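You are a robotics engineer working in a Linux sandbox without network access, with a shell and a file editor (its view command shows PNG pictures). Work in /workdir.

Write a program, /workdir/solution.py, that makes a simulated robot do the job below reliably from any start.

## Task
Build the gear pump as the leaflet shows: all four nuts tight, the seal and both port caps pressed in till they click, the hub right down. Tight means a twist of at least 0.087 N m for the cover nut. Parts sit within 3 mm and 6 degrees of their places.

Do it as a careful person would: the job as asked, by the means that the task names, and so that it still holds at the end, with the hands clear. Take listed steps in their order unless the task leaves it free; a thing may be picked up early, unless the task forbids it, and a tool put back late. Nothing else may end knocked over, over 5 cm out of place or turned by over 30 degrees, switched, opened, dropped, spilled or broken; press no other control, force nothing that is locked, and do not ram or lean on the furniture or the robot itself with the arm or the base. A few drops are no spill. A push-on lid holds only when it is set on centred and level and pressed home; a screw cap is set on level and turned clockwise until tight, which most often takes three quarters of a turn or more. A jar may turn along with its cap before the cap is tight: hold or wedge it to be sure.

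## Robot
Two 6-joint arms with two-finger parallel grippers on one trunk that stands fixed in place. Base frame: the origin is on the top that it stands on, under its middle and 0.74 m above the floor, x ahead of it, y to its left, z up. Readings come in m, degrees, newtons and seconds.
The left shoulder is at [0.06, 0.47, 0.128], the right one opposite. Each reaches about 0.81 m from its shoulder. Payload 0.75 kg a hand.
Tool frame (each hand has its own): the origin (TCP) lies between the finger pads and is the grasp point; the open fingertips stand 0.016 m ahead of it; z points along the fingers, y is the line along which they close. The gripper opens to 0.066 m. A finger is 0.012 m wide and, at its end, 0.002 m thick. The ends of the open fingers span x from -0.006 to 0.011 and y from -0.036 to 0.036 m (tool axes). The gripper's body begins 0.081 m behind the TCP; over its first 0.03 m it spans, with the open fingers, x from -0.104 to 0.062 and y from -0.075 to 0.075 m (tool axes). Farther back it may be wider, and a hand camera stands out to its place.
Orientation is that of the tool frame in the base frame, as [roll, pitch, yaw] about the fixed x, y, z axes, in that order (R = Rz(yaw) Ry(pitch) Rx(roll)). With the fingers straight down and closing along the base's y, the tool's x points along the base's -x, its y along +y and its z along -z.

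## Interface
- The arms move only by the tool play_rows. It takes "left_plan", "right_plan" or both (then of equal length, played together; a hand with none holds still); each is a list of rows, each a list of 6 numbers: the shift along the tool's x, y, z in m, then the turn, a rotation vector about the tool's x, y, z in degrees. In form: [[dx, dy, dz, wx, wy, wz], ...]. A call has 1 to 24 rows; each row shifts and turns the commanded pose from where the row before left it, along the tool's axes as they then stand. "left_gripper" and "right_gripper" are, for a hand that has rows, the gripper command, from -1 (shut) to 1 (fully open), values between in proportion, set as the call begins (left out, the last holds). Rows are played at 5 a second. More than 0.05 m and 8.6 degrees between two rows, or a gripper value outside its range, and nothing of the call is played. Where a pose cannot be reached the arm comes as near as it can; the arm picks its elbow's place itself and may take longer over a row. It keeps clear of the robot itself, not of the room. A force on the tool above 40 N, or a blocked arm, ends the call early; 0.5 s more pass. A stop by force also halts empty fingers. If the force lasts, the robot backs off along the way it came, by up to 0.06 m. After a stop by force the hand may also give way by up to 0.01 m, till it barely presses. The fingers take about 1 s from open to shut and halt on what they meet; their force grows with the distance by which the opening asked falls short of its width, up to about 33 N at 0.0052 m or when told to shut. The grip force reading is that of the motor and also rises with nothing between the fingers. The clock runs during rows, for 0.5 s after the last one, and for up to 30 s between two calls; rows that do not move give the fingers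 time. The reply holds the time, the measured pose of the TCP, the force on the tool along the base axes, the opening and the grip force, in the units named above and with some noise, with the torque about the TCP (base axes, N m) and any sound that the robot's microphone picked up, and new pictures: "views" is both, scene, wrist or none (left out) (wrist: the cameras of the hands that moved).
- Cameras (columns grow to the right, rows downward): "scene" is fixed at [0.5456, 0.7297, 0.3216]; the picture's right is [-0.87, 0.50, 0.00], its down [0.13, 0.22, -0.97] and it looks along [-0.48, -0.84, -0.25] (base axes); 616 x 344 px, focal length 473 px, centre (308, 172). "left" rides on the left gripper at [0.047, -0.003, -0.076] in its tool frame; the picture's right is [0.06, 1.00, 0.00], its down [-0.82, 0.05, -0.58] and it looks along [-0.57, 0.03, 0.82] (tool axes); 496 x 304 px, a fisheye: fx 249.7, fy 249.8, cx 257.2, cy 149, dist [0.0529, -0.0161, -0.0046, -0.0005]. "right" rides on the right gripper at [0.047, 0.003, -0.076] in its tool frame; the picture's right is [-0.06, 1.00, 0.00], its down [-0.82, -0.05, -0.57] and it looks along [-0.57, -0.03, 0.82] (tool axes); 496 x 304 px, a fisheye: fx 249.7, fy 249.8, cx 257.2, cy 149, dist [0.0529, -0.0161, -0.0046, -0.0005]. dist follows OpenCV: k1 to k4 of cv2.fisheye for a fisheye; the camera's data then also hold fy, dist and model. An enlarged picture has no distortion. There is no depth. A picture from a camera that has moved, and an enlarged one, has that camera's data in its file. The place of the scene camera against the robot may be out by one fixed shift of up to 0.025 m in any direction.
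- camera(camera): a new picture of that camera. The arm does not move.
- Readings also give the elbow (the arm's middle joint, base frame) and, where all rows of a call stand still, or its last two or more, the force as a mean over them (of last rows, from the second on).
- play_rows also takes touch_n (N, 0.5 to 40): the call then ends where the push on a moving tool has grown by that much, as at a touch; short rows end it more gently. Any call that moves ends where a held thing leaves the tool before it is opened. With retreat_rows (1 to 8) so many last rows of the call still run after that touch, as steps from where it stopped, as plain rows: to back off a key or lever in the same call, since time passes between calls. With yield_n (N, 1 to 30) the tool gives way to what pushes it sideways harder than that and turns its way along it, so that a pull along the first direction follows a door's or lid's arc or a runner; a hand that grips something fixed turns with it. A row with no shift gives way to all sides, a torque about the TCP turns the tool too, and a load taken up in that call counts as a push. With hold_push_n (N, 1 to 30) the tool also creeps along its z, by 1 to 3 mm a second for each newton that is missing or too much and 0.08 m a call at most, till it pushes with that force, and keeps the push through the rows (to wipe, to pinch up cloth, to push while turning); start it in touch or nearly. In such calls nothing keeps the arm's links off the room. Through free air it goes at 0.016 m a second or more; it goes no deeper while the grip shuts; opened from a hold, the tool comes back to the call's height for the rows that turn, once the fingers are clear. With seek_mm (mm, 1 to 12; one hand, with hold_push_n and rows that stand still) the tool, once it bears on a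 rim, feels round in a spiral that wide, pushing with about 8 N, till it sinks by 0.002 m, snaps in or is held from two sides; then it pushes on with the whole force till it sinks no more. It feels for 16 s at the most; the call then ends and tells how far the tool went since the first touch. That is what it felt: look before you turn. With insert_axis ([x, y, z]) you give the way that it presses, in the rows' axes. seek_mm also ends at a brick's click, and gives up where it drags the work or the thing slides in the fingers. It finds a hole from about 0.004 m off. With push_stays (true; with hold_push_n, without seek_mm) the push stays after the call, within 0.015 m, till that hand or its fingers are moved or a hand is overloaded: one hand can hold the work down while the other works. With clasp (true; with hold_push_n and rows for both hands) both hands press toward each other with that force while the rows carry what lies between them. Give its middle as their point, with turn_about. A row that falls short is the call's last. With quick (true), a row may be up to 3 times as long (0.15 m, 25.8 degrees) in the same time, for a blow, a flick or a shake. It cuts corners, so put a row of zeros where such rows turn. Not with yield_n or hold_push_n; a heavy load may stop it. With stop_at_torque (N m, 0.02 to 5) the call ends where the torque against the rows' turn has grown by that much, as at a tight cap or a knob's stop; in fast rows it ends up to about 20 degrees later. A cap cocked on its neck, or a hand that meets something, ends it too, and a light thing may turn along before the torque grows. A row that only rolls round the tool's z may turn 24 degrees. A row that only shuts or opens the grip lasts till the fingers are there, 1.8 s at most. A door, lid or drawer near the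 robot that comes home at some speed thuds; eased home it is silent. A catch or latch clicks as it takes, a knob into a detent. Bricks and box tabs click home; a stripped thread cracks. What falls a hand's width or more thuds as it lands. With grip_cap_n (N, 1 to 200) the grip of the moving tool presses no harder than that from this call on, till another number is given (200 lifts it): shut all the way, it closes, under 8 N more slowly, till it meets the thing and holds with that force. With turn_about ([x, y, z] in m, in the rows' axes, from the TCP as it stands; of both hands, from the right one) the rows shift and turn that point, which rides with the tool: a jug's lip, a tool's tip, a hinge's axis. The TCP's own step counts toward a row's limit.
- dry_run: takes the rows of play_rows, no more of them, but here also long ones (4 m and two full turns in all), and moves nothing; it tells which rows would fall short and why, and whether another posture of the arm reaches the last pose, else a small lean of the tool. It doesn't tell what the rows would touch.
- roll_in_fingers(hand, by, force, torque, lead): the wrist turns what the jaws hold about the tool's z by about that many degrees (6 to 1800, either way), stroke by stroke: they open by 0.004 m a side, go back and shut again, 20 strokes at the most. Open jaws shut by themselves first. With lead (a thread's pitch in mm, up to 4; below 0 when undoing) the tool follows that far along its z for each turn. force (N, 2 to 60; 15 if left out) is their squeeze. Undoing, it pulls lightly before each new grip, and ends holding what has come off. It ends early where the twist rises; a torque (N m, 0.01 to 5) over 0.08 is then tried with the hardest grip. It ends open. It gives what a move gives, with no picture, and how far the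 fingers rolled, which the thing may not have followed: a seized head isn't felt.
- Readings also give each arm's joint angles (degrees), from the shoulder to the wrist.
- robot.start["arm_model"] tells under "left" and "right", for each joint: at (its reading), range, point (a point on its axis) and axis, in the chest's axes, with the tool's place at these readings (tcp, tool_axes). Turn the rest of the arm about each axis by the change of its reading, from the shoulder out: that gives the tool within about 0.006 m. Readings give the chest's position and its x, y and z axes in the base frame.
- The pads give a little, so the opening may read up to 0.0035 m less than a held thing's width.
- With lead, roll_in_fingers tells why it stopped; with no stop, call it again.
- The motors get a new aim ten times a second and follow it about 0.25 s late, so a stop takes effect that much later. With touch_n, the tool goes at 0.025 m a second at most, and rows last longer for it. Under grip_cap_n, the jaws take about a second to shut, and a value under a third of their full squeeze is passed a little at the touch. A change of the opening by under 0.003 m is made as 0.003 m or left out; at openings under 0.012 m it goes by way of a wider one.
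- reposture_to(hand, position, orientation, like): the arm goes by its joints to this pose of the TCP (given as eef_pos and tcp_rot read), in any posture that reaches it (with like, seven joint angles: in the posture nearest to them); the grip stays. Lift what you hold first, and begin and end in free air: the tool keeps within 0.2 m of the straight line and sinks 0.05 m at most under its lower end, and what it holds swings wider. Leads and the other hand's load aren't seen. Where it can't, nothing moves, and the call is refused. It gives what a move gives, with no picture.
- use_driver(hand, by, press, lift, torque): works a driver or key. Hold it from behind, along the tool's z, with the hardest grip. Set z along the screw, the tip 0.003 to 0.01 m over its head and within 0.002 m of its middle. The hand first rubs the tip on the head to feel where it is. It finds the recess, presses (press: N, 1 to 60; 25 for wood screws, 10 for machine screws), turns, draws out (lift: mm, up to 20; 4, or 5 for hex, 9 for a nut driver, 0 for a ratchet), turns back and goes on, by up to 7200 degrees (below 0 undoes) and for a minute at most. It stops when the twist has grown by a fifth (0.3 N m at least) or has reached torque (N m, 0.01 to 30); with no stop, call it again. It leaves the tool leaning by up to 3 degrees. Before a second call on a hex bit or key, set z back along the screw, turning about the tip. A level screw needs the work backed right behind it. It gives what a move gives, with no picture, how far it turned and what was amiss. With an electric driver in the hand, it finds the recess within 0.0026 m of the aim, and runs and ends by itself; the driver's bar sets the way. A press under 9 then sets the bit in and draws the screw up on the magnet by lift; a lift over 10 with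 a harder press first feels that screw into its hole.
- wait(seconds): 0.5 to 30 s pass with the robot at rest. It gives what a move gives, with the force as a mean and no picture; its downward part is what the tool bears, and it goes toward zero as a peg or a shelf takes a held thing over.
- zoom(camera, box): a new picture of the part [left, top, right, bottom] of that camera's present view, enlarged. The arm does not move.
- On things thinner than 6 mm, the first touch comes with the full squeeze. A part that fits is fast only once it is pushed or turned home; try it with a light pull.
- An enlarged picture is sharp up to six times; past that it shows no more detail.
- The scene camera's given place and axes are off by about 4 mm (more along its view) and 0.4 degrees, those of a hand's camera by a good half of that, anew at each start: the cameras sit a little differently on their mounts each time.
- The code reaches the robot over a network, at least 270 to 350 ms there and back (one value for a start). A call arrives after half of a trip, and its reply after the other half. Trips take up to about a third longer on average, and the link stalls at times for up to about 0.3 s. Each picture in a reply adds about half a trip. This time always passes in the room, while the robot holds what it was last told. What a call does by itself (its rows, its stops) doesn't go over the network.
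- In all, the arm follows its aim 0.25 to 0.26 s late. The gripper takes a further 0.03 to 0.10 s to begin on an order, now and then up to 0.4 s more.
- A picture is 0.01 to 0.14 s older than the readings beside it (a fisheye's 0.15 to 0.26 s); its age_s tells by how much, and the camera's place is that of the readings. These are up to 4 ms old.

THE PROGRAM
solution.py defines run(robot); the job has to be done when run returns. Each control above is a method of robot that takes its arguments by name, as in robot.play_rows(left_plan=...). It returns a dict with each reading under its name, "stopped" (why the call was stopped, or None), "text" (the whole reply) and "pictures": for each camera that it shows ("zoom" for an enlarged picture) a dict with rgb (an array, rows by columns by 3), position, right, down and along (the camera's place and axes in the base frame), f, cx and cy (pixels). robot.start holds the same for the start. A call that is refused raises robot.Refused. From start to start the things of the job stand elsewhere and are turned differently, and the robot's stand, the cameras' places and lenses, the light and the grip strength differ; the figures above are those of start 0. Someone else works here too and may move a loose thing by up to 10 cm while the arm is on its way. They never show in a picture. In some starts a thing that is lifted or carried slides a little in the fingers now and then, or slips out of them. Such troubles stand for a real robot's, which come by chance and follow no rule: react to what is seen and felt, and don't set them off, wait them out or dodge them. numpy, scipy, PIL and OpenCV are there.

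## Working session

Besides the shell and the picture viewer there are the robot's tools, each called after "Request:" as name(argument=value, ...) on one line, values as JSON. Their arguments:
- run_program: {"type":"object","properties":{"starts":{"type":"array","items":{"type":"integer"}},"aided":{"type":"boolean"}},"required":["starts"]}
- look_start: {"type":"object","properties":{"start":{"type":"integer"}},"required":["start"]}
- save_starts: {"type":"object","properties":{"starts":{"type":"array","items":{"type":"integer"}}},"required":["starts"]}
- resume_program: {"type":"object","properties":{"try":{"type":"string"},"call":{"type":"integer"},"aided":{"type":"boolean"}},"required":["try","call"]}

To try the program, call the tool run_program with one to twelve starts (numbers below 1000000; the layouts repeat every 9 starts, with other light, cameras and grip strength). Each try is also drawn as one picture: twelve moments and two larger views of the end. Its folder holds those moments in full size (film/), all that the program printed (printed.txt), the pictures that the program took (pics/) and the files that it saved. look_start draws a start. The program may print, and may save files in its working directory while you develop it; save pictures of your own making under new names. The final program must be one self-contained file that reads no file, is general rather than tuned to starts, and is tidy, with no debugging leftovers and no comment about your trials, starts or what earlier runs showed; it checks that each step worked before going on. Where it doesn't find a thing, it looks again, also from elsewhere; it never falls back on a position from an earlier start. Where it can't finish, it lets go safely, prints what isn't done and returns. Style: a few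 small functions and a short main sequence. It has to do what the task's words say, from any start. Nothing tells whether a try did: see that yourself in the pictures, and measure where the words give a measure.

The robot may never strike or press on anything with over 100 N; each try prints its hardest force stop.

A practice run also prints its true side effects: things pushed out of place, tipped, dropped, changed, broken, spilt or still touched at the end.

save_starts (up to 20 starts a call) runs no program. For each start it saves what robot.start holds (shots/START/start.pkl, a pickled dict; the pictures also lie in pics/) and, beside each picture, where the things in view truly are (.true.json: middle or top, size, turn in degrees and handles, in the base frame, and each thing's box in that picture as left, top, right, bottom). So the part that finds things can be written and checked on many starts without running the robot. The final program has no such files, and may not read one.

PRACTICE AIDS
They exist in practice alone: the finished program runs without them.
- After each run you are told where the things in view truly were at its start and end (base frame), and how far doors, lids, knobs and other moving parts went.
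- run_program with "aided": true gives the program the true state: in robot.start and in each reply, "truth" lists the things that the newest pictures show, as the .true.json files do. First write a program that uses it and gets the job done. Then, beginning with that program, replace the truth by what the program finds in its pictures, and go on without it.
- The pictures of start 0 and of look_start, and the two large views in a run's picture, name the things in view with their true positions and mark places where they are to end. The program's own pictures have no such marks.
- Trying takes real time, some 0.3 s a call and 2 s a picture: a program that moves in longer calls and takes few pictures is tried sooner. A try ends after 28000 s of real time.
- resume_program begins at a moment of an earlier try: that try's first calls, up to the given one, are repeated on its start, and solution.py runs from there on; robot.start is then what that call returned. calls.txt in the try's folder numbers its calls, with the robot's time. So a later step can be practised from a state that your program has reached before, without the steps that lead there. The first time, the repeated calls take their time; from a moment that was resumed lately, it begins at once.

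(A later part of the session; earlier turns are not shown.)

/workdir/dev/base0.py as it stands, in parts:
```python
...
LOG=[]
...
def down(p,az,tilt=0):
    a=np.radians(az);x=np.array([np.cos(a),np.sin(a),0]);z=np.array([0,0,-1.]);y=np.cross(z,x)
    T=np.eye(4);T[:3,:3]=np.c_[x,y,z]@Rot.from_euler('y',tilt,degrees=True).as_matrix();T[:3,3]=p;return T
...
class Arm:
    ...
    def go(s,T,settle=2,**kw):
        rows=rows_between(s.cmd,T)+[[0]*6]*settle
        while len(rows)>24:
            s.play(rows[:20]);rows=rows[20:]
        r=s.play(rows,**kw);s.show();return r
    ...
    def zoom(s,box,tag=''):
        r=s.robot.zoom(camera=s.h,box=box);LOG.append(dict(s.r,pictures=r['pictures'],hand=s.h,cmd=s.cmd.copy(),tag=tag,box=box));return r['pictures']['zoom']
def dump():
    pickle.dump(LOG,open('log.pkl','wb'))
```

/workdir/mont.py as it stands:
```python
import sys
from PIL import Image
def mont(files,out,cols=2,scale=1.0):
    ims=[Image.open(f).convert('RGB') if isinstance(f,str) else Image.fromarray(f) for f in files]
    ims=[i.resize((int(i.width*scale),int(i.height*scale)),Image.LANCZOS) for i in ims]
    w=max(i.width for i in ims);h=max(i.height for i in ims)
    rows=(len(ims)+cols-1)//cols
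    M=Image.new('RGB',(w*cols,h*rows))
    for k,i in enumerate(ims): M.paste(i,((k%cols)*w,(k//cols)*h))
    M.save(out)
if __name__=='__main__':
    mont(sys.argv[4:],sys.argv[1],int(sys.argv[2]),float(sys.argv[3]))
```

View /workdir/pics/a.png

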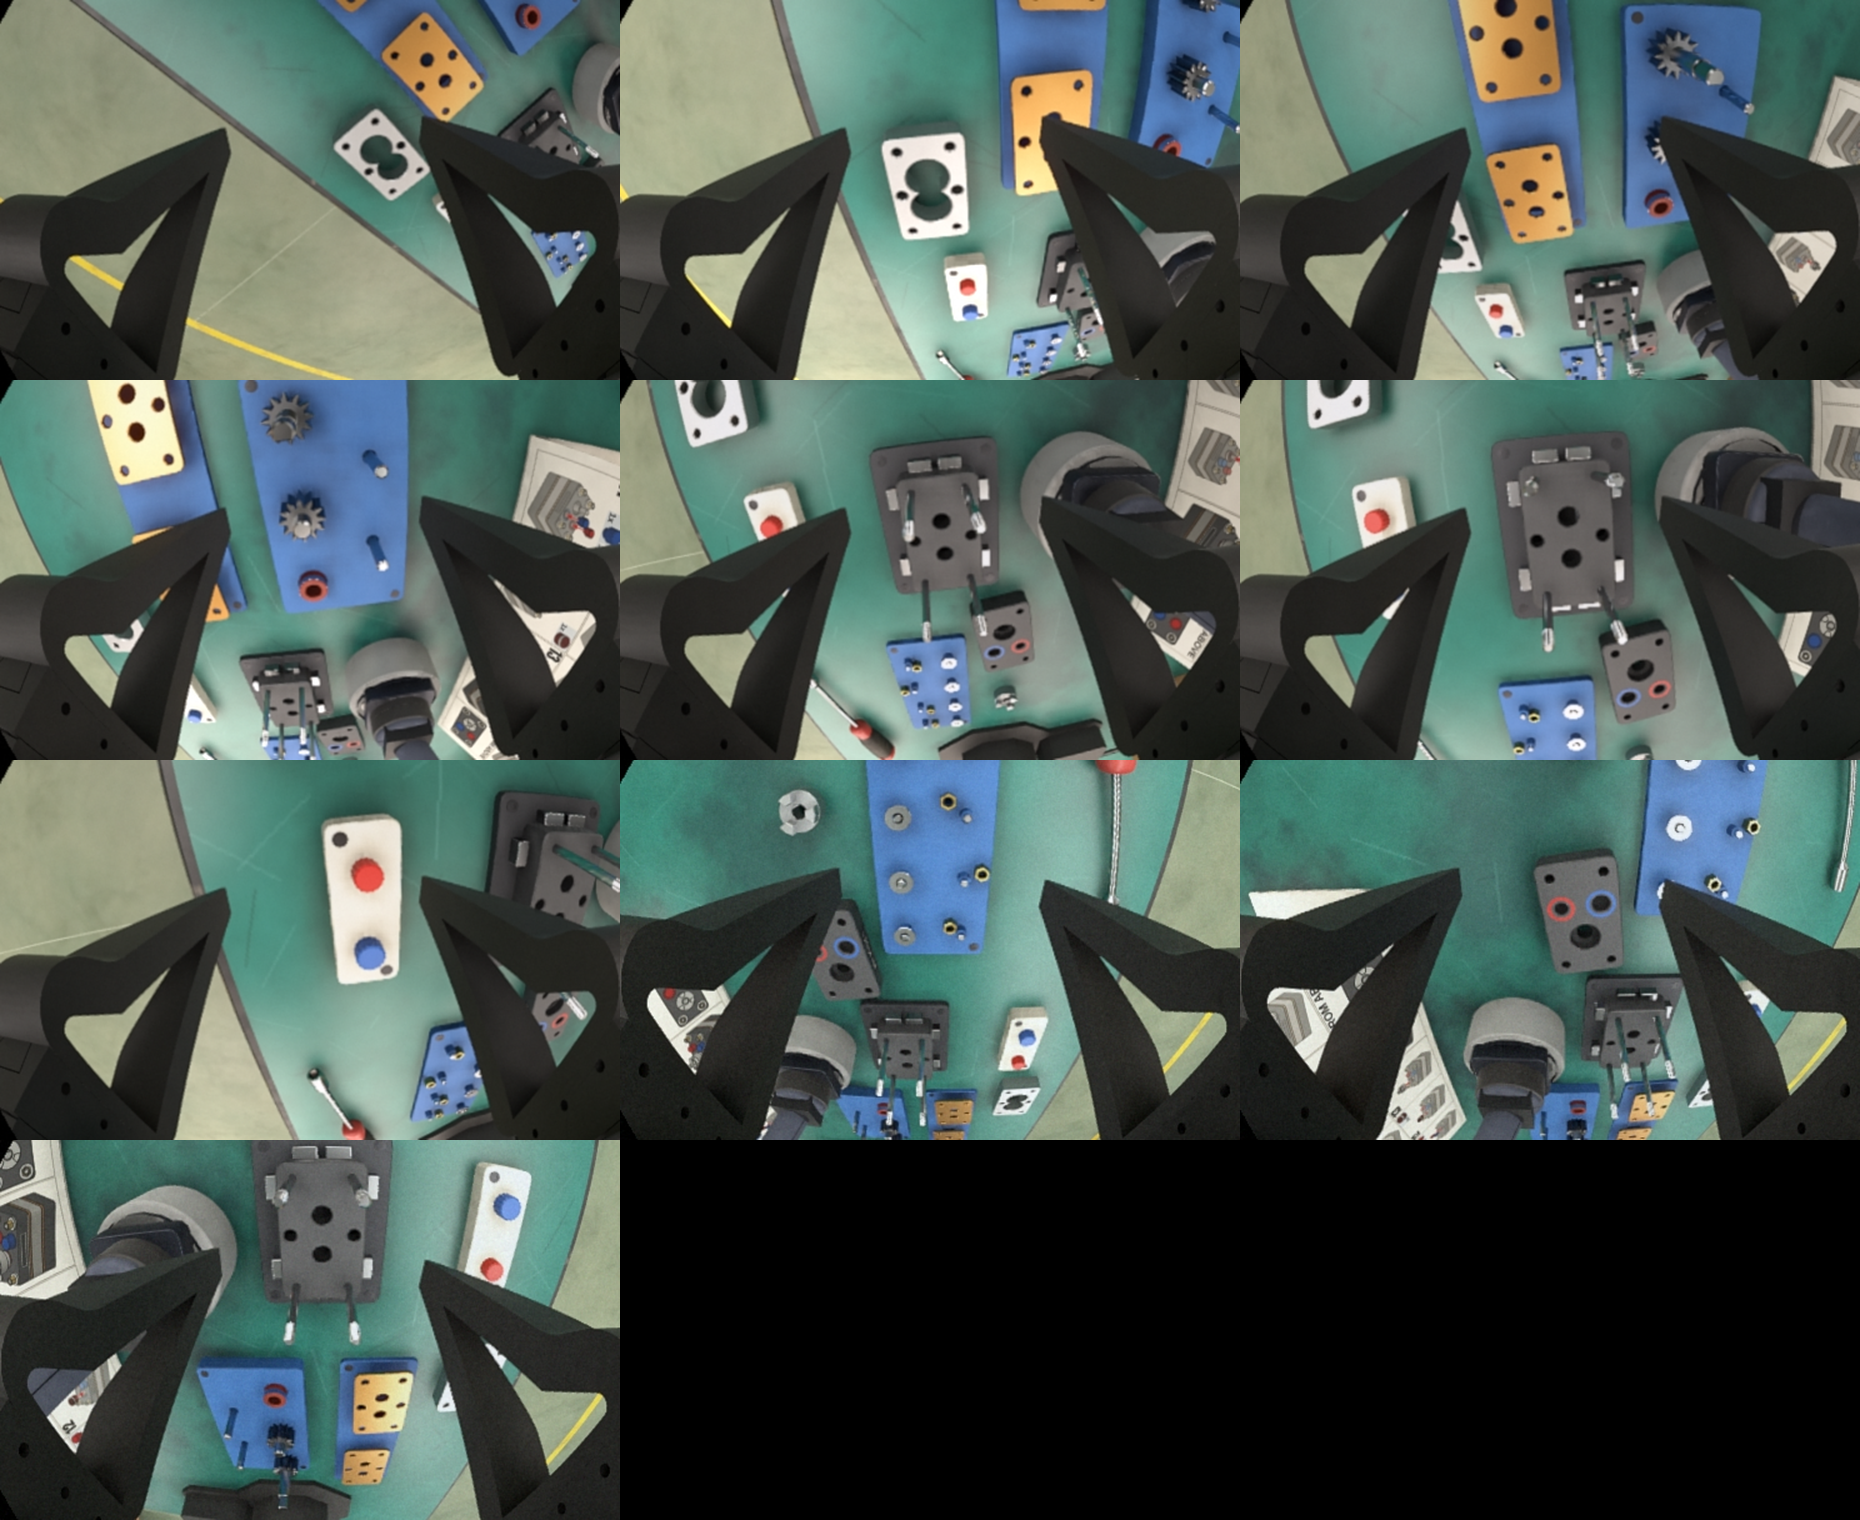

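View /workdir/pics/b.png

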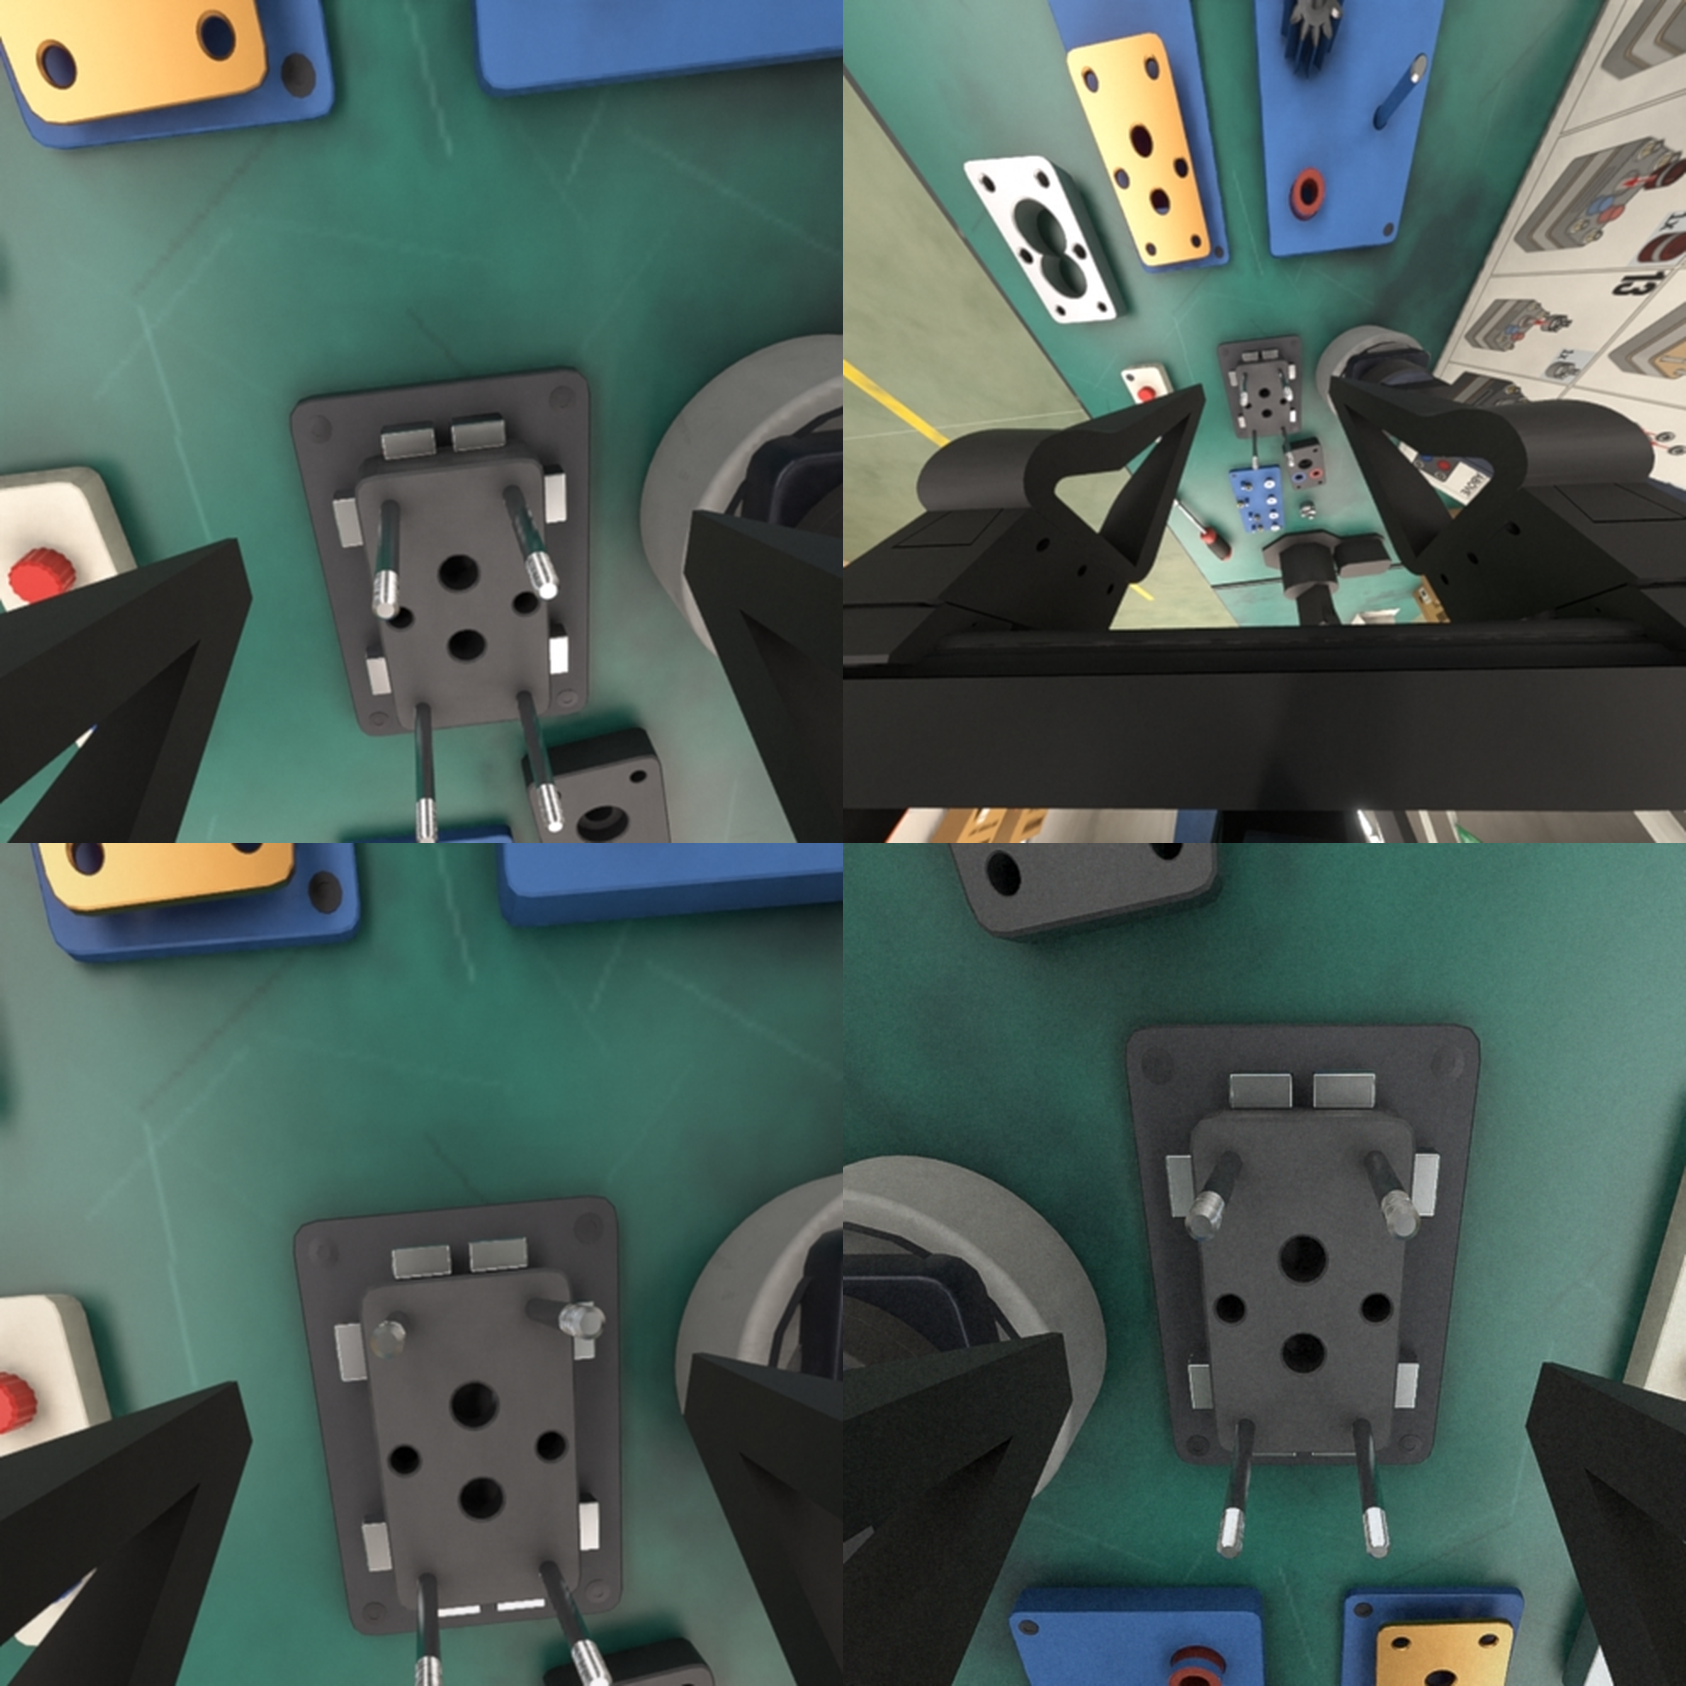

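```bash
cd /workdir/runs/004_start0; for f in pics/007_right.json pics/*zoom.json; do cat $f; echo; done; cd /workdir; cat > dev/t2.py <<'E'
def px(arm,p):
    import cv2
    c=arm.r['pictures'][arm.h]
    v=np.array([c['right'],c['down'],c['along']])@(np.array(p)-c['position'])
    K=np.array([[c['f'],0,c['cx']],[0,c['fy'],c['cy']],[0,0,1]])
    return cv2.fisheye.projectPoints(v.reshape(1,1,3),np.zeros(3),np.zeros(3),K,np.array(c['dist']))[0].ravel()
def zz(arm,p,half,tag):
    u=px(arm,p);u=np.clip(u,[half,half],[496-half,304-half])
    arm.zoom([int(u[0]-half),int(u[1]-half),int(u[0]+half),int(u[1]+half)],tag)
def run(robot):
    LOG.append(robot.start)
    R=Arm(robot,'right');L=Arm(robot,'left')
    try:
        r=robot.start
        for n,b in {'lf1':[280,88,380,160],'lf2':[280,135,380,205]}.items():
            pass
        R.go(down([0.25,-0.25,0.20],-130))
        R.go(down([0.265,-0.135,0.07],-90),views='wrist');zz(R,[0.265,-0.132,0.02],100,'case')
        R.go(down([0.17,-0.17,0.07],-90),views='wrist');zz(R,[0.175,-0.166,0.02],100,'plate')
        R.go(down([0.17,-0.17,0.13],-90))
        R.go(down([0.065,-0.275,0.115],-90),views='wrist');zz(R,[0.069,-0.275,0.05],50,'drive');zz(R,[0.069,-0.21,0.04],45,'idler');zz(R,[0.05,-0.22,0.02],130,'tray')
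        R.go(down([0.065,-0.155,0.08],-90),views='wrist');zz(R,[0.069,-0.145,0.02],45,'seal')
        R.go(down([0.065,-0.155,0.14],-90))
        R.go(down([0.12,-0.0,0.125],-90),views='wrist');zz(R,[0.115,0,0.03],100,'fix')
        R.go(down([0.27,-0.02,0.125],-90))
        R.go(down([0.26,-0.01,0.07],-90),views='wrist');zz(R,[0.26,0,0.02],100,'caps')
        R.go(down([0.25,-0.25,0.20],-130))
        L.go(down([0.16,0.27,0.14],90))
        L.go(down([0.15,0.25,0.08],90),views='wrist');zz(L,[0.15,0.24,0.01],140,'ntray');zz(L,[0.15,0.22,0.01],60,'ntray2')
        L.go(down([0.055,0.27,0.06],90),views='wrist');zz(L,[0.055,0.271,0.02],45,'hub')
        L.go(down([0.063,0.146,0.07],90),views='wrist');zz(L,[0.063,0.146,0.02],100,'cover')
        L.go(down([0.15,0.25,0.25],90))
        for n,b in {'s11':[330,135,400,200],'s6':[345,90,415,150],'drive':[245,140,305,195],'seal':[275,165,335,215],'caps':[220,210,280,260],'nut':[330,245,400,295]}.items():
            r=robot.zoom(camera='scene',box=b);LOG.append(dict(r,tag=n,hand='scene'))
    finally:
        dump()
E
cat dev/base0.py dev/t2.py > solution.py
```

```text
{"position": [0.1163, -0.089, 0.2181], "right": [-0.9981, 0.0597, -0.0163], "down": [0.0403, 0.8272, 0.5605], "along": [0.0469, 0.5587, -0.828], "f": 249.7, "cx": 257.2, "cy": 149.0, "fy": 249.8, "dist": [0.0529, -0.0161, -0.0046, -0.0005], "model": "fisheye", "age_s": 0.175}
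{"position": [0.1164, -0.0889, 0.2182], "right": [-0.9981, 0.0597, -0.0163], "down": [0.0403, 0.8271, 0.5606], "along": [0.047, 0.5588, -0.8279], "f": 409.0, "cx": 269.7, "cy": 396.1, "age_s": 0.184}
{"position": [0.1164, -0.0889, 0.2182], "right": [-0.9981, 0.0598, -0.0163], "down": [0.0403, 0.827, 0.5607], "along": [0.047, 0.5589, -0.8278], "f": 115.6, "cx": 247.8, "cy": 247.8, "age_s": 0.162}
{"position": [0.1213, -0.0266, 0.2079], "right": [-0.9982, 0.0538, -0.0295], "down": [0.0412, 0.9442, 0.327], "along": [0.0454, 0.3252, -0.9446], "f": 409.0, "cx": 269.7, "cy": 396.1, "age_s": 0.179}
{"position": [0.1162, 0.0878, 0.222], "right": [0.9982, 0.0589, 0.0103], "down": [0.0429, -0.8263, 0.5615], "along": [0.0415, -0.5601, -0.8274], "f": 409.0, "cx": 269.7, "cy": 396.1, "age_s": 0.237}
```

Request:
run_program(starts=[7])

```text
start 7: the program ran to its end; ended at 48 s after 34 calls; force stops 0; side effects: none; picture: runs/005_start7/film.png
truly, at the start (base frame, m): drive gear middle [0.069, -0.275, 0.045], turned 90.0 degrees; idler gear middle [0.069, -0.21, 0.027], turned 90.0 degrees; dowel pin middle [0.02, -0.242, 0.028], turned 90.0 degrees; wear plate middle [0.162, -0.295, 0.018], turned 92.0 degrees; dowel pin middle [0.02, -0.178, 0.028], turned 90.0 degrees; wear plate middle [0.17, -0.171, 0.018], turned 90.0 degrees; thick washer middle [0.123, 0.171, 0.018], turned 90.0 degrees; thick washer middle [0.123, 0.217, 0.018], turned 90.0 degrees; thick washer middle [0.123, 0.263, 0.018], turned 90.0 degrees; thick washer middle [0.123, 0.309, 0.018], turned 90.0 degrees; gear case middle [0.257, -0.138, 0.01], turned 75.0 degrees; front cover middle [-0.006, 0.215, 0.01], turned 106.0 degrees; coupling hub middle [0.074, 0.269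, 0.011], turned 90.0 degrees; cover nut middle [0.175, 0.184, 0.013], turned 105.0 degrees; cover nut middle [0.154, 0.213, 0.013], turned 88.0 degrees; cover nut middle [0.178, 0.241, 0.013], turned 91.0 degrees
truly, at the end (base frame, m): drive gear middle [0.069, -0.275, 0.045], turned 90.0 degrees; idler gear middle [0.069, -0.21, 0.027], turned 90.0 degrees; dowel pin middle [0.02, -0.242, 0.028], turned 90.0 degrees; wear plate middle [0.162, -0.295, 0.018], turned 92.0 degrees; dowel pin middle [0.02, -0.178, 0.028], turned 90.0 degrees; wear plate middle [0.17, -0.171, 0.018], turned 90.0 degrees; thick washer middle [0.123, 0.171, 0.018], turned 90.0 degrees; thick washer middle [0.123, 0.217, 0.018], turned 90.0 degrees; thick washer middle [0.123, 0.263, 0.018], turned 90.0 degrees; thick washer middle [0.123, 0.309, 0.018], turned 90.0 degrees; gear case middle [0.281, -0.188, 0.01], turned 77.0 degrees; front cover middle [-0.006, 0.215, 0.01], turned 106.0 degrees; coupling hub middle [0.074, 0.269, 0.011], turned 90.0 degrees; cover nut middle [0.175, 0.184, 0.013], turned 105.0 degrees; cover nut middle [0.154, 0.213, 0.013], turned 88.0 degrees; cover nut middle [0.178, 0.241, 0.013], turned 91.0 degrees
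right t 2.9 cmd [ 250. -250.  200.] err [-1.8 -4.2 -2.6] [-0.8 -0.1  0.2] F [-2.8, -3.9, -1.6] q [49.3, -13.0, 0.0, 110.0, -0.6, 83.6, -0.8] w 0.0661 
right t 5.3 cmd [ 265. -135.   70.] err [ 2.3 -6.9 -3.2] [-1.3 -0.2 -0.5] F [-2.7, -4.9, 0.0] q [58.1, 13.2, 0.0, 104.6, -0.9, 63.2, -31.0] w 0.0661 
right t 7.9 cmd [ 170. -170.   70.] err [ 4.4 -1.6 -4.9] [-1.1 -0.5  0.1] F [3.5, 5.0, -0.5] q [69.5, 1.9, 0.0, 120.6, -1.0, 58.4, -20.1] w 0.0661 
right t 10.1 cmd [ 170. -170.  130.] err [ 1.9 -5.5 -9.6] [-1.8 -0.2  0. ] F [0.3, -0.6, -4.2] q [69.7, -3.3, 0.0, 115.0, -0.9, 70.0, -20.0] w 0.0661 
right t 12.4 cmd [  65. -275.  115.] err [ 4.5 -0.4 -2.9] [-0.4 -0.9  0. ] F [1.5, 4.0, 1.3] q [88.1, -26.9, 0.0, 138.5, -1.0, 68.8, -1.6] w 0.0661 
right t 16.2 cmd [  65. -155.   80.] err [ 4.7 -6.4 -5.8] [-1.1 -0.9  0. ] F [0.5, -4.7, -0.1] q [88.8, -0.7, 0.0, 121.8, -1.1, 60.1, -0.7] w 0.0661 
right t 18.4 cmd [  65. -155.  140.] err [  4.1  -5.5 -11.6] [-1.9 -0.9  0. ] F [0.6, -1.1, -3.0] q [88.9, -4.6, 0.0, 114.9, -1.0, 71.7, -0.8] w 0.0661 
right t 20.9 cmd [120.  -0. 125.] err [ 0.7 -5.5 -7.6] [-1.2 -0.8 -0.1] F [-1.9, -7.6, -1.1] q [83.0, 24.5, 0.0, 76.9, -1.0, 79.8, -6.8] w 0.0661 
right t 23.9 cmd [270. -20. 125.] err [ 1.1 -4.  -6.5] [-1.2 -0.5 -0.3] F [-3.3, -7.6, -1.7] q [65.1, 29.5, 0.0, 68.5, -1.0, 82.9, -24.6] w 0.0661 
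right t 25.6 cmd [260. -10.  70.] err [ 4.3 -2.1 -1.2] [-0.5 -0.8  0.2] F [0.0, 0.9, 1.5] q [66.4, 32.8, 0.0, 72.6, -1.0, 74.8, -23.6] w 0.0661 
right t 29.5 cmd [ 250. -250.  200.] err [ 1.8  1.4 -2.4] [-0.8 -0.5  0.3] F [3.6, 4.0, 1.5] q [49.7, -11.9, 0.0, 109.0, -0.9, 83.3, -0.6] w 0.0661 
left t 33.3 cmd [160. 270. 140.] err [1.4 1.  0.4] [ 0.4 -0.6  0.5] F [1.3, -1.3, 2.4] q [63.6, -23.2, 0.0, 130.1, -0.8, 73.2, -25.7] w 0.0661 
left t 35.2 cmd [150. 250.  80.] err [3.6 0.9 0.5] [ 0.2 -0.7 -0.1] F [0.9, 0.5, 2.7] q [67.5, -15.0, 0.0, 135.6, -0.9, 59.4, -22.2] w 0.0661 
left t 38.4 cmd [ 55. 270.  60.] err [ 5.4  2.3 -2.5] [ 0.8 -0.8 -0. ] F [0.8, -4.6, 0.0] q [90.7, -19.5, 0.0, 144.8, -1.0, 55.6, 1.2] w 0.0661 
left t 41.5 cmd [ 63. 146.  70.] err [ 1.9  5.6 -6. ] [ 1.1 -0.9  0.1] F [0.0, 5.1, 0.0] q [89.6, 2.0, 0.0, 120.7, -1.0, 58.4, 0.2] w 0.0661 
left t 44.9 cmd [150. 250. 250.] err [ 0.8  0.9 -6.7] [ 1.6 -0.4  0.1] F [0.5, 0.2, -3.1] q [68.3, -22.1, 0.0, 109.3, -1.0, 94.2, -21.7] w 0.0661
```

```bash
cd /workdir; python3 - <<'E'
import pickle
from mont import mont
L=pickle.load(open('runs/005_start7/log.pkl','rb'))
z=[(i,e['tag'],e['pictures']['zoom']) for i,e in enumerate(L) if 'zoom' in e.get('pictures',{})]
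print([(i,t,p['f']) for i,t,p in z])
mont([p['rgb'] for i,t,p in z[:12]],'pics/a.png',4,1)
mont([p['rgb'] for i,t,p in z[12:]],'pics/b.png',3,1)
E
```

```text
[(3, 'case', 529.8), (5, 'plate', 524.7), (8, 'drive', 1120.7), (9, 'idler', 1343.4), (10, 'tray', 374.7), (12, 'seal', 1319.9), (15, 'fix', 523.6), (18, 'caps', 529.8), (22, 'ntray', 352.4), (23, 'ntray2', 973.9), (25, 'hub', 1288.7), (27, 'cover', 524.1), (29, 's11', 2501.0), (30, 's6', 2709.4), (31, 'drive', 2955.7), (32, 'seal', 3251.3), (33, 'caps', 3251.3), (34, 'nut', 3251.3)]
```

View /workdir/pics/a.png

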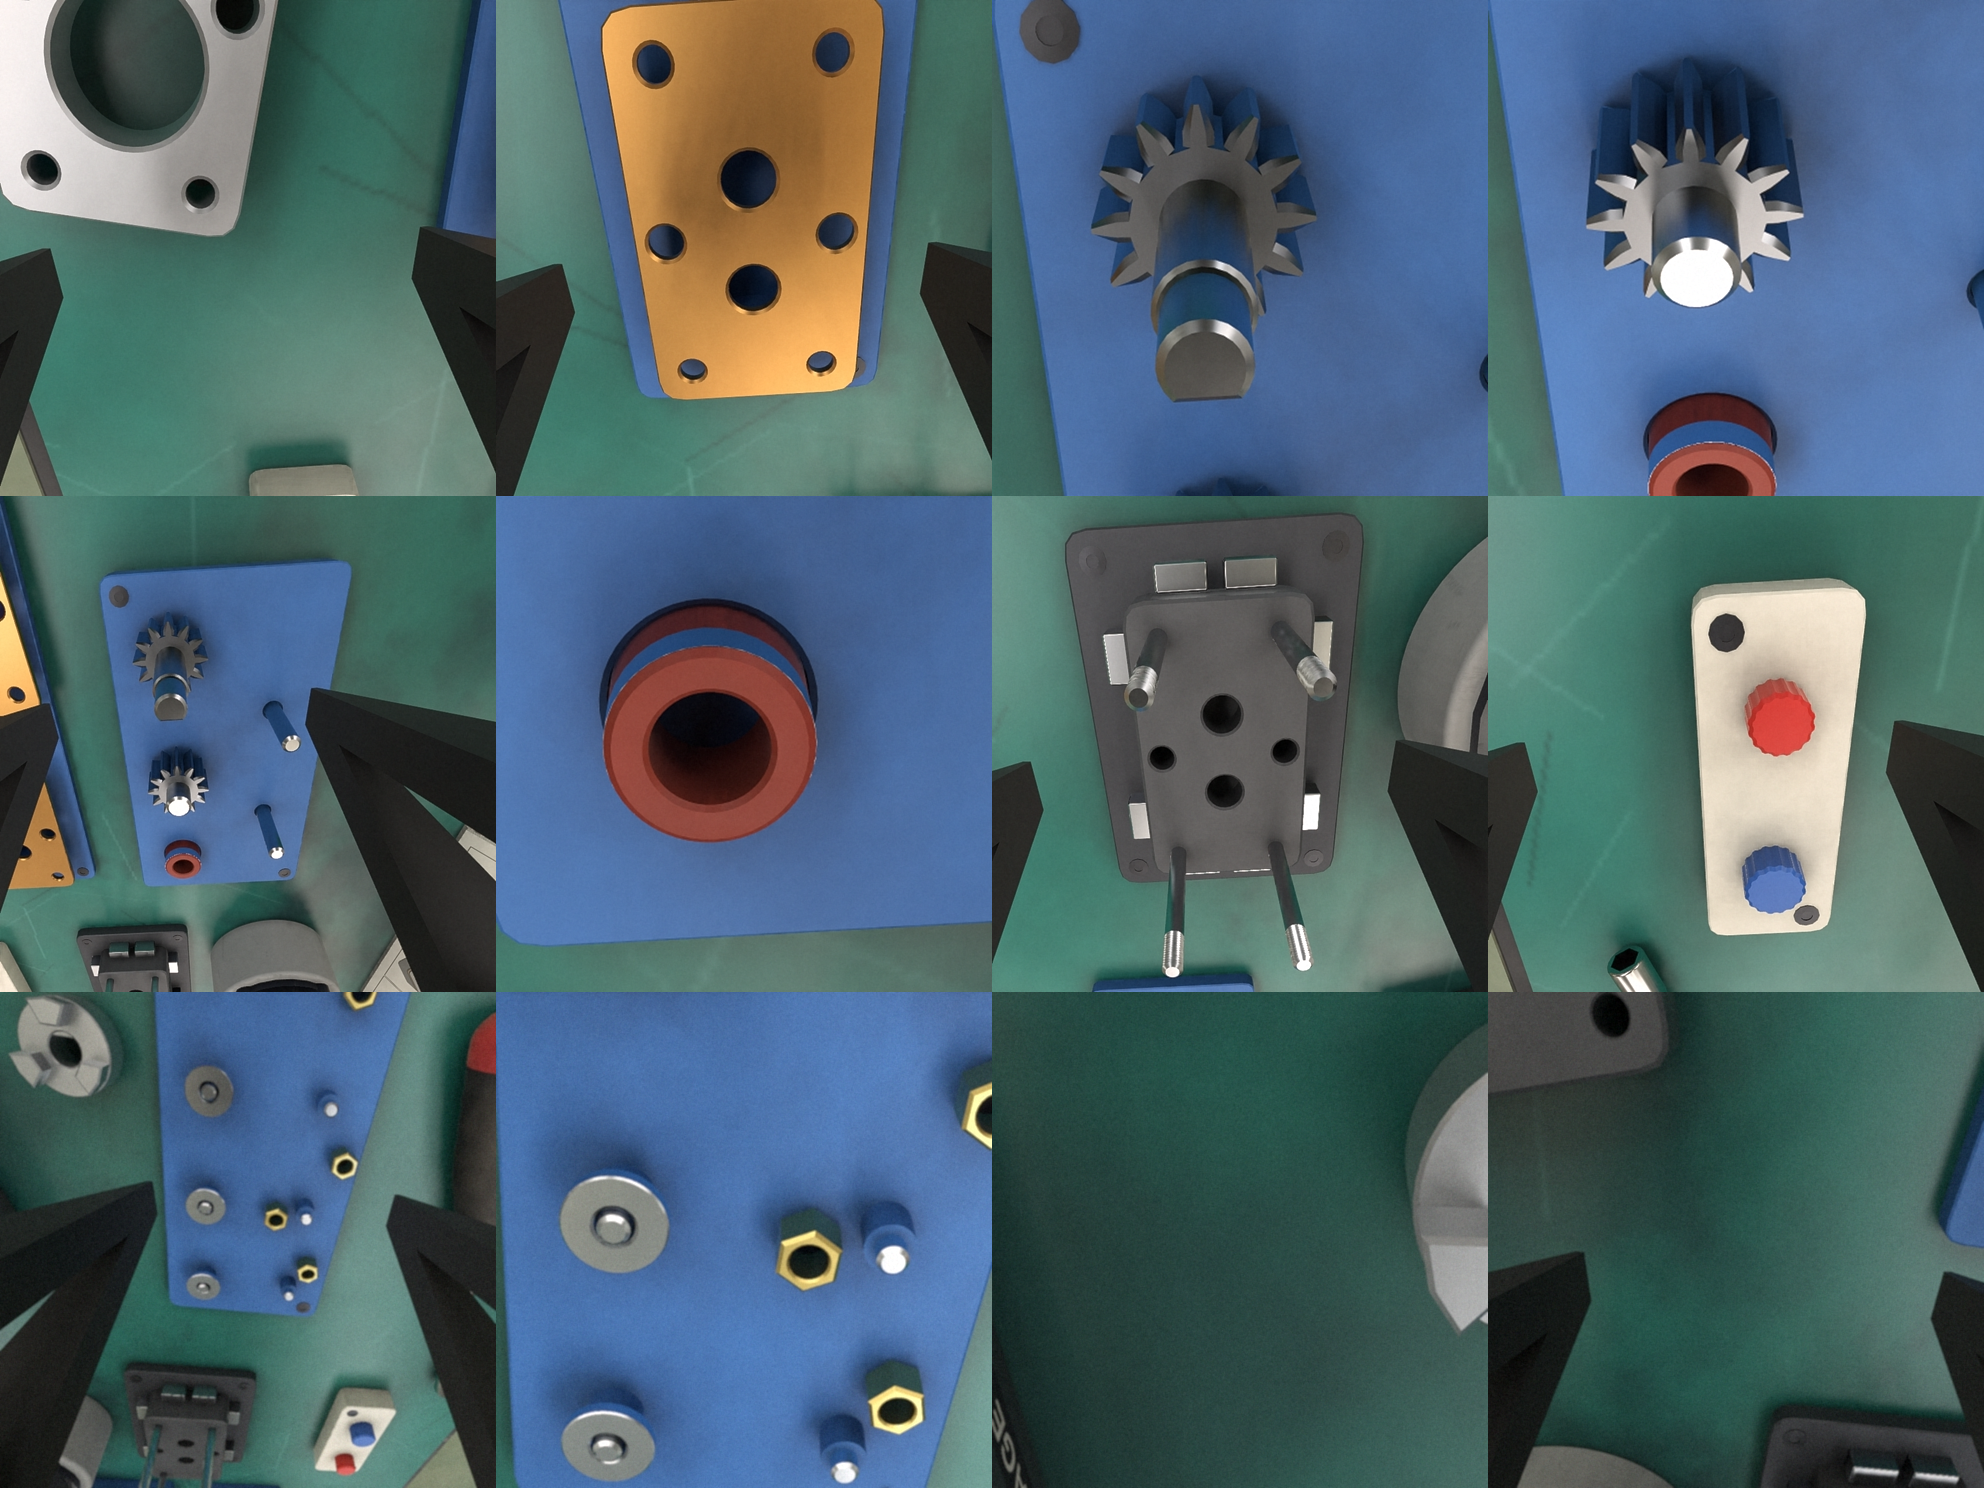

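View /workdir/pics/b.png

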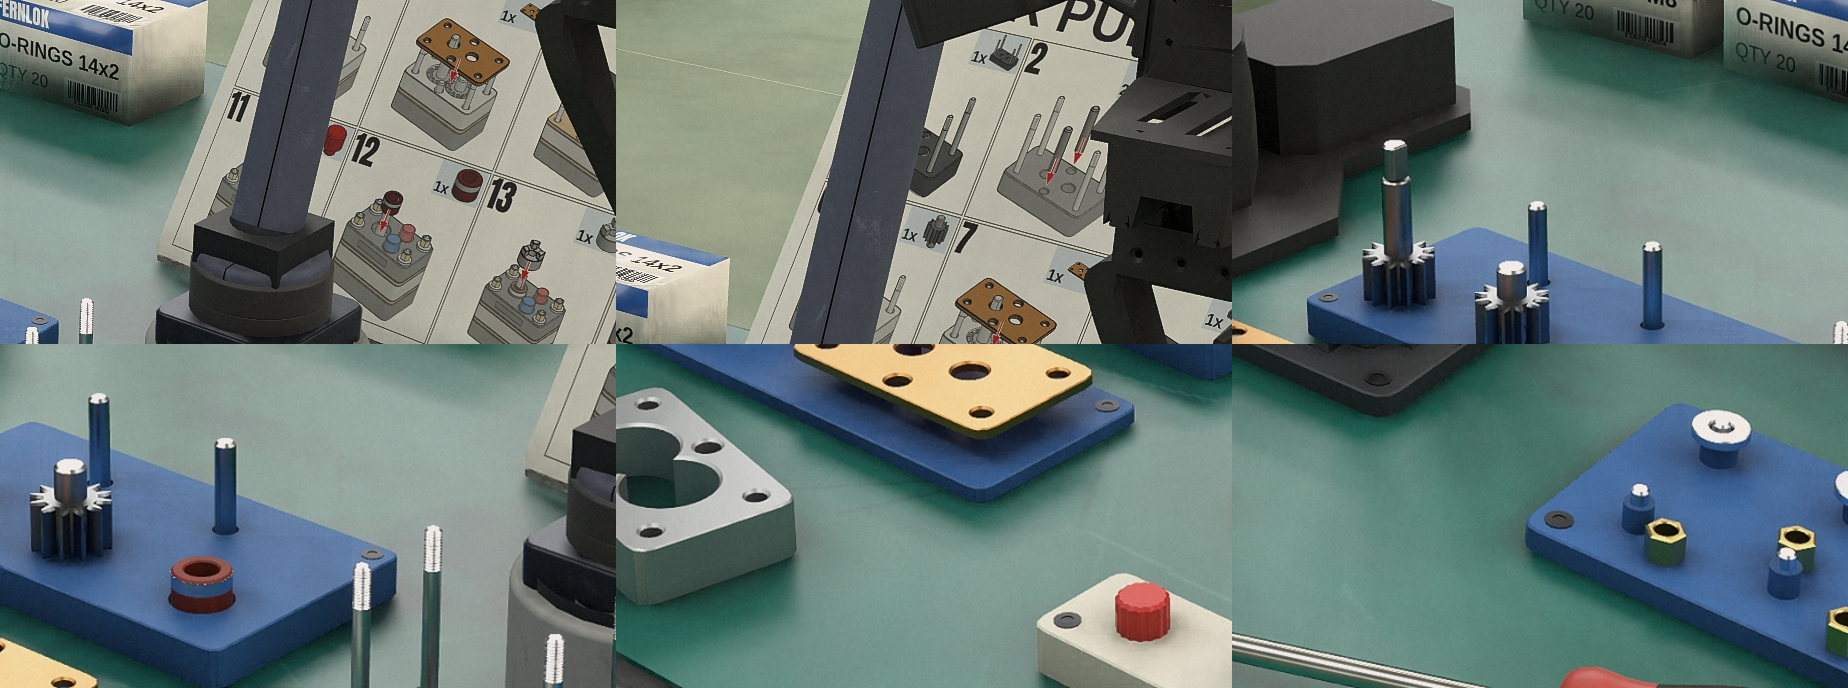

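```bash
cd /workdir; cat > dev/vt.py <<'E'
"""dev-time vision helpers"""
import numpy as np, cv2, pickle, sys
sys.path.insert(0,'/workdir')
from mont import mont
from scipy.spatial.transform import Rotation as Rot
from scipy.optimize import least_squares
from scipy.ndimage import map_coordinates
np.set_printoptions(precision=2,suppress=True,linewidth=200)
def load(run): return pickle.load(open(f'/workdir/runs/{run}/log.pkl','rb'))
def camT(p):
    T=np.eye(4);M=np.c_[p['right'],p['down'],p['along']];u,_,v=np.linalg.svd(M);T[:3,:3]=u@v;T[:3,3]=np.array(p['position'])*1e3;return T
def proj(p,X):
    X=np.atleast_2d(X)
    if p.get('model')=='fisheye':
        r=np.hypot(X[:,0],X[:,1])+1e-9;t=np.arctan2(r,X[:,2]);k=p['dist'];d=t*(1+k[0]*t**2+k[1]*t**4+k[2]*t**6+k[3]*t**8)
        return np.c_[p['f']*d*X[:,0]/r+p['cx'],p['fy']*d*X[:,1]/r+p['cy']]-0.5
    return np.c_[p['f']*X[:,0]/X[:,2]+p['cx'],p['f']*X[:,1]/X[:,2]+p['cy']]-0.5
def tf(T,P): return P@T[:3,:3].T+T[:3,3]
def se3(v):
    T=np.eye(4);T[:3,:3]=Rot.from_rotvec(v[3:],degrees=True).as_matrix();T[:3,3]=v[:3];return T
def vec(T): return np.r_[T[:3,3],Rot.from_matrix(T[:3,:3]).as_rotvec(degrees=True)]
inv=np.linalg.inv
def pnp(p,P,uv,T0):
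    f=lambda v:(proj(p,tf(T0@se3(v),np.array(P,float)))-uv).ravel()
    s=least_squares(f,np.zeros(6));return T0@se3(s.x),s.fun
def rectify(p,T,z,xr,yr,s=8,grid=10):
    xs=np.arange(xr[0],xr[1],1/s);ys=np.arange(yr[0],yr[1],1/s)
    X,Y=np.meshgrid(xs,ys[::-1]);uv=proj(p,tf(T,np.c_[X.ravel(),Y.ravel(),np.full(X.size,z)])).astype(np.float32)
    im=cv2.remap(p['rgb'],uv[:,0].reshape(X.shape),uv[:,1].reshape(X.shape),cv2.INTER_CUBIC)
    if grid:
        for x in range(int(np.ceil(xr[0]/grid))*grid,int(xr[1]),grid):
            c=int(round((x-xr[0])*s));im[::3,c]=(255,0,255);cv2.putText(im,str(x),(c+2,10),0,0.35,(255,255,0))
        for y in range(int(np.ceil(yr[0]/grid))*grid,int(yr[1]),grid):
            c=len(ys)-1-int(round((y-yr[0])*s));im[c,::3]=(255,0,255);cv2.putText(im,str(y),(2,c-2),0,0.35,(255,255,0))
    return im
def circ(c,r,n=24,a0=0,a1=360):
    a=np.radians(a0+(a1-a0)*(np.arange(n)+.5)/n);return np.c_[c[0]+r*np.cos(a),c[1]+r*np.sin(a),np.full(n,c[2]),-np.sin(a),np.cos(a),0*a]
def seg(a,b,n=12):
    a=np.array(a,float);b=np.array(b,float);t=(np.arange(n)+.5)[:,None]/n;return np.c_[a+(b-a)*t,np.tile((b-a)/np.linalg.norm(b-a),(n,1))]
def rect(hx,hy,z,r=7,n=14,c=(0,0)):
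    M=np.vstack([seg([hx,-hy+r,z],[hx,hy-r,z],n),seg([hx-r,hy,z],[-hx+r,hy,z],n),seg([-hx,hy-r,z],[-hx,-hy+r,z],n),seg([-hx+r,-hy,z],[hx-r,-hy,z],n)]);M[:,:2]+=c;return M
def find_edges(p,T,M,rng,sig=1.0):
    img=cv2.GaussianBlur(np.sqrt(p['rgb'].astype(np.float32))*16,(0,0),sig)
    uv=proj(p,tf(T,M[:,:3]));t=proj(p,tf(T,M[:,:3]+0.1*M[:,3:6]))-uv;t/=np.linalg.norm(t,axis=1)[:,None];n=np.c_[t[:,1],-t[:,0]]
    s=np.arange(-rng-1,rng+1.01,0.25);pr=0
    for o in(-1.5,0,1.5):
        q=(uv+o*t)[:,None]+s[None,:,None]*n[:,None]
        pr=pr+np.stack([map_coordinates(img[...,c],[q[...,1],q[...,0]],order=1,mode='nearest') for c in range(3)],-1)/3
    g=np.linalg.norm(pr[:,4:]-pr[:,:-4],axis=-1);s=s[2:-2]
    pk=(g[:,1:-1]>g[:,:-2])&(g[:,1:-1]>=g[:,2:]);sc=np.where(pk,g[:,1:-1],0)*np.exp(-.5*(s[1:-1]/rng*1.3)**2)
    k=sc.argmax(1)+1;i=np.arange(len(M));a,b,c=g[i,k-1],g[i,k],g[i,k+1];d=s[k]+0.125*(a-c)/(a-2*b+c-1e-9)
    h,w=img.shape[:2];ok=(sc.max(1)>1.5)&(uv[:,0]>3)&(uv[:,0]<w-4)&(uv[:,1]>3)&(uv[:,1]<h-4)
    return uv+d[:,None]*n,n,ok
def bundle(pics,Ts,model,par,free,rngs=(4,3,2,1.5)):
    par=dict(par);Ts=list(Ts)
    for rng in rngs:
        obs=[find_edges(p,T,model(par,T),rng) for p,T in zip(pics,Ts)]
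        def f(x):
            q=dict(par,**dict(zip(free,x[6*len(Ts):])))
            return np.concatenate([(((proj(p,tf(T@se3(x[6*i:6*i+6]),model(q,T)[:,:3]))-o[0])*o[1]).sum(1))[o[2]] for i,(p,T,o) in enumerate(zip(pics,Ts,obs))])
        s=least_squares(f,np.r_[np.zeros(6*len(Ts)),[par[k] for k in free]],loss='cauchy',f_scale=rng/4)
        par.update(zip(free,s.x[6*len(Ts):]));Ts=[T@se3(s.x[6*i:6*i+6]) for i,T in enumerate(Ts)]
    print('med res',np.median(abs(s.fun)),{k:round(float(par[k]),2) for k in free});return Ts,par
def draw(p,T,M,sc=2,col=(255,0,255),im=None):
    if im is None: im=cv2.resize(p['rgb'],None,fx=sc,fy=sc,interpolation=cv2.INTER_CUBIC)
    for u in (proj(p,tf(T,M[:,:3]))+.5)*sc-.5:
        if abs(u).max()<5000: cv2.circle(im,(int(round(u[0])),int(round(u[1]))),1,col,-1)
    return im
E
cat > dev/g1.py <<'E'
from vt import *
L=load('005_start7');L0=load('004_start0')
p=L[5]['pictures']['zoom']
W=se3([170,-171,20,0,0,0])
T0=inv(camT(p))@W
uv=np.array([[654,65],[833,52],[692,371],[821,362]])-[496,0]
T,r=pnp(p,[[18,-37,0],[-18,-37,0],[18,37,0],[-18,37,0]],uv,T0);print(r,vec(inv(T0)@T))
def plate(q,T=None):
    return np.vstack([rect(28,47,0)]+[circ([a*q['sx'],b*q['sy'],0],q['sr']) for a in(-1,1) for b in(-1,1)]+[circ([a*q['dx'],0,0],q['dr']) for a in(-1,1)]+[circ([0,a*q['gy'],0],q['gr']) for a in(-1,1)])
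q=dict(sx=18,sy=37,sr=4.3,dx=21,dr=5,gy=13,gr=7)
(T,),q=bundle([p],[T],plate,q,list(q),(12,8,6,4,3,2,1.5))
print(vec(inv(T0)@T))
mont([draw(p,T,plate(q)),rectify(p,T,0,(-35,35),(-55,55),9)],'/workdir/pics/a.png',2)
E
cd dev; python3 g1.py
```

```text
[-0.21 -0.46 -0.04  0.41  0.5   0.06 -0.16  0.01] [ 2.43 -2.72 -2.03 -0.22 -2.98 -0.18]
med res 0.3116457650394447 {'sx': 17.7, 'sy': 36.98, 'sr': 3.75, 'dx': 20.6, 'dr': 4.31, 'gy': 13.31, 'gr': 6.29}
[ 2.54 -2.63 -3.05  0.66 -1.78 -0.13]
```

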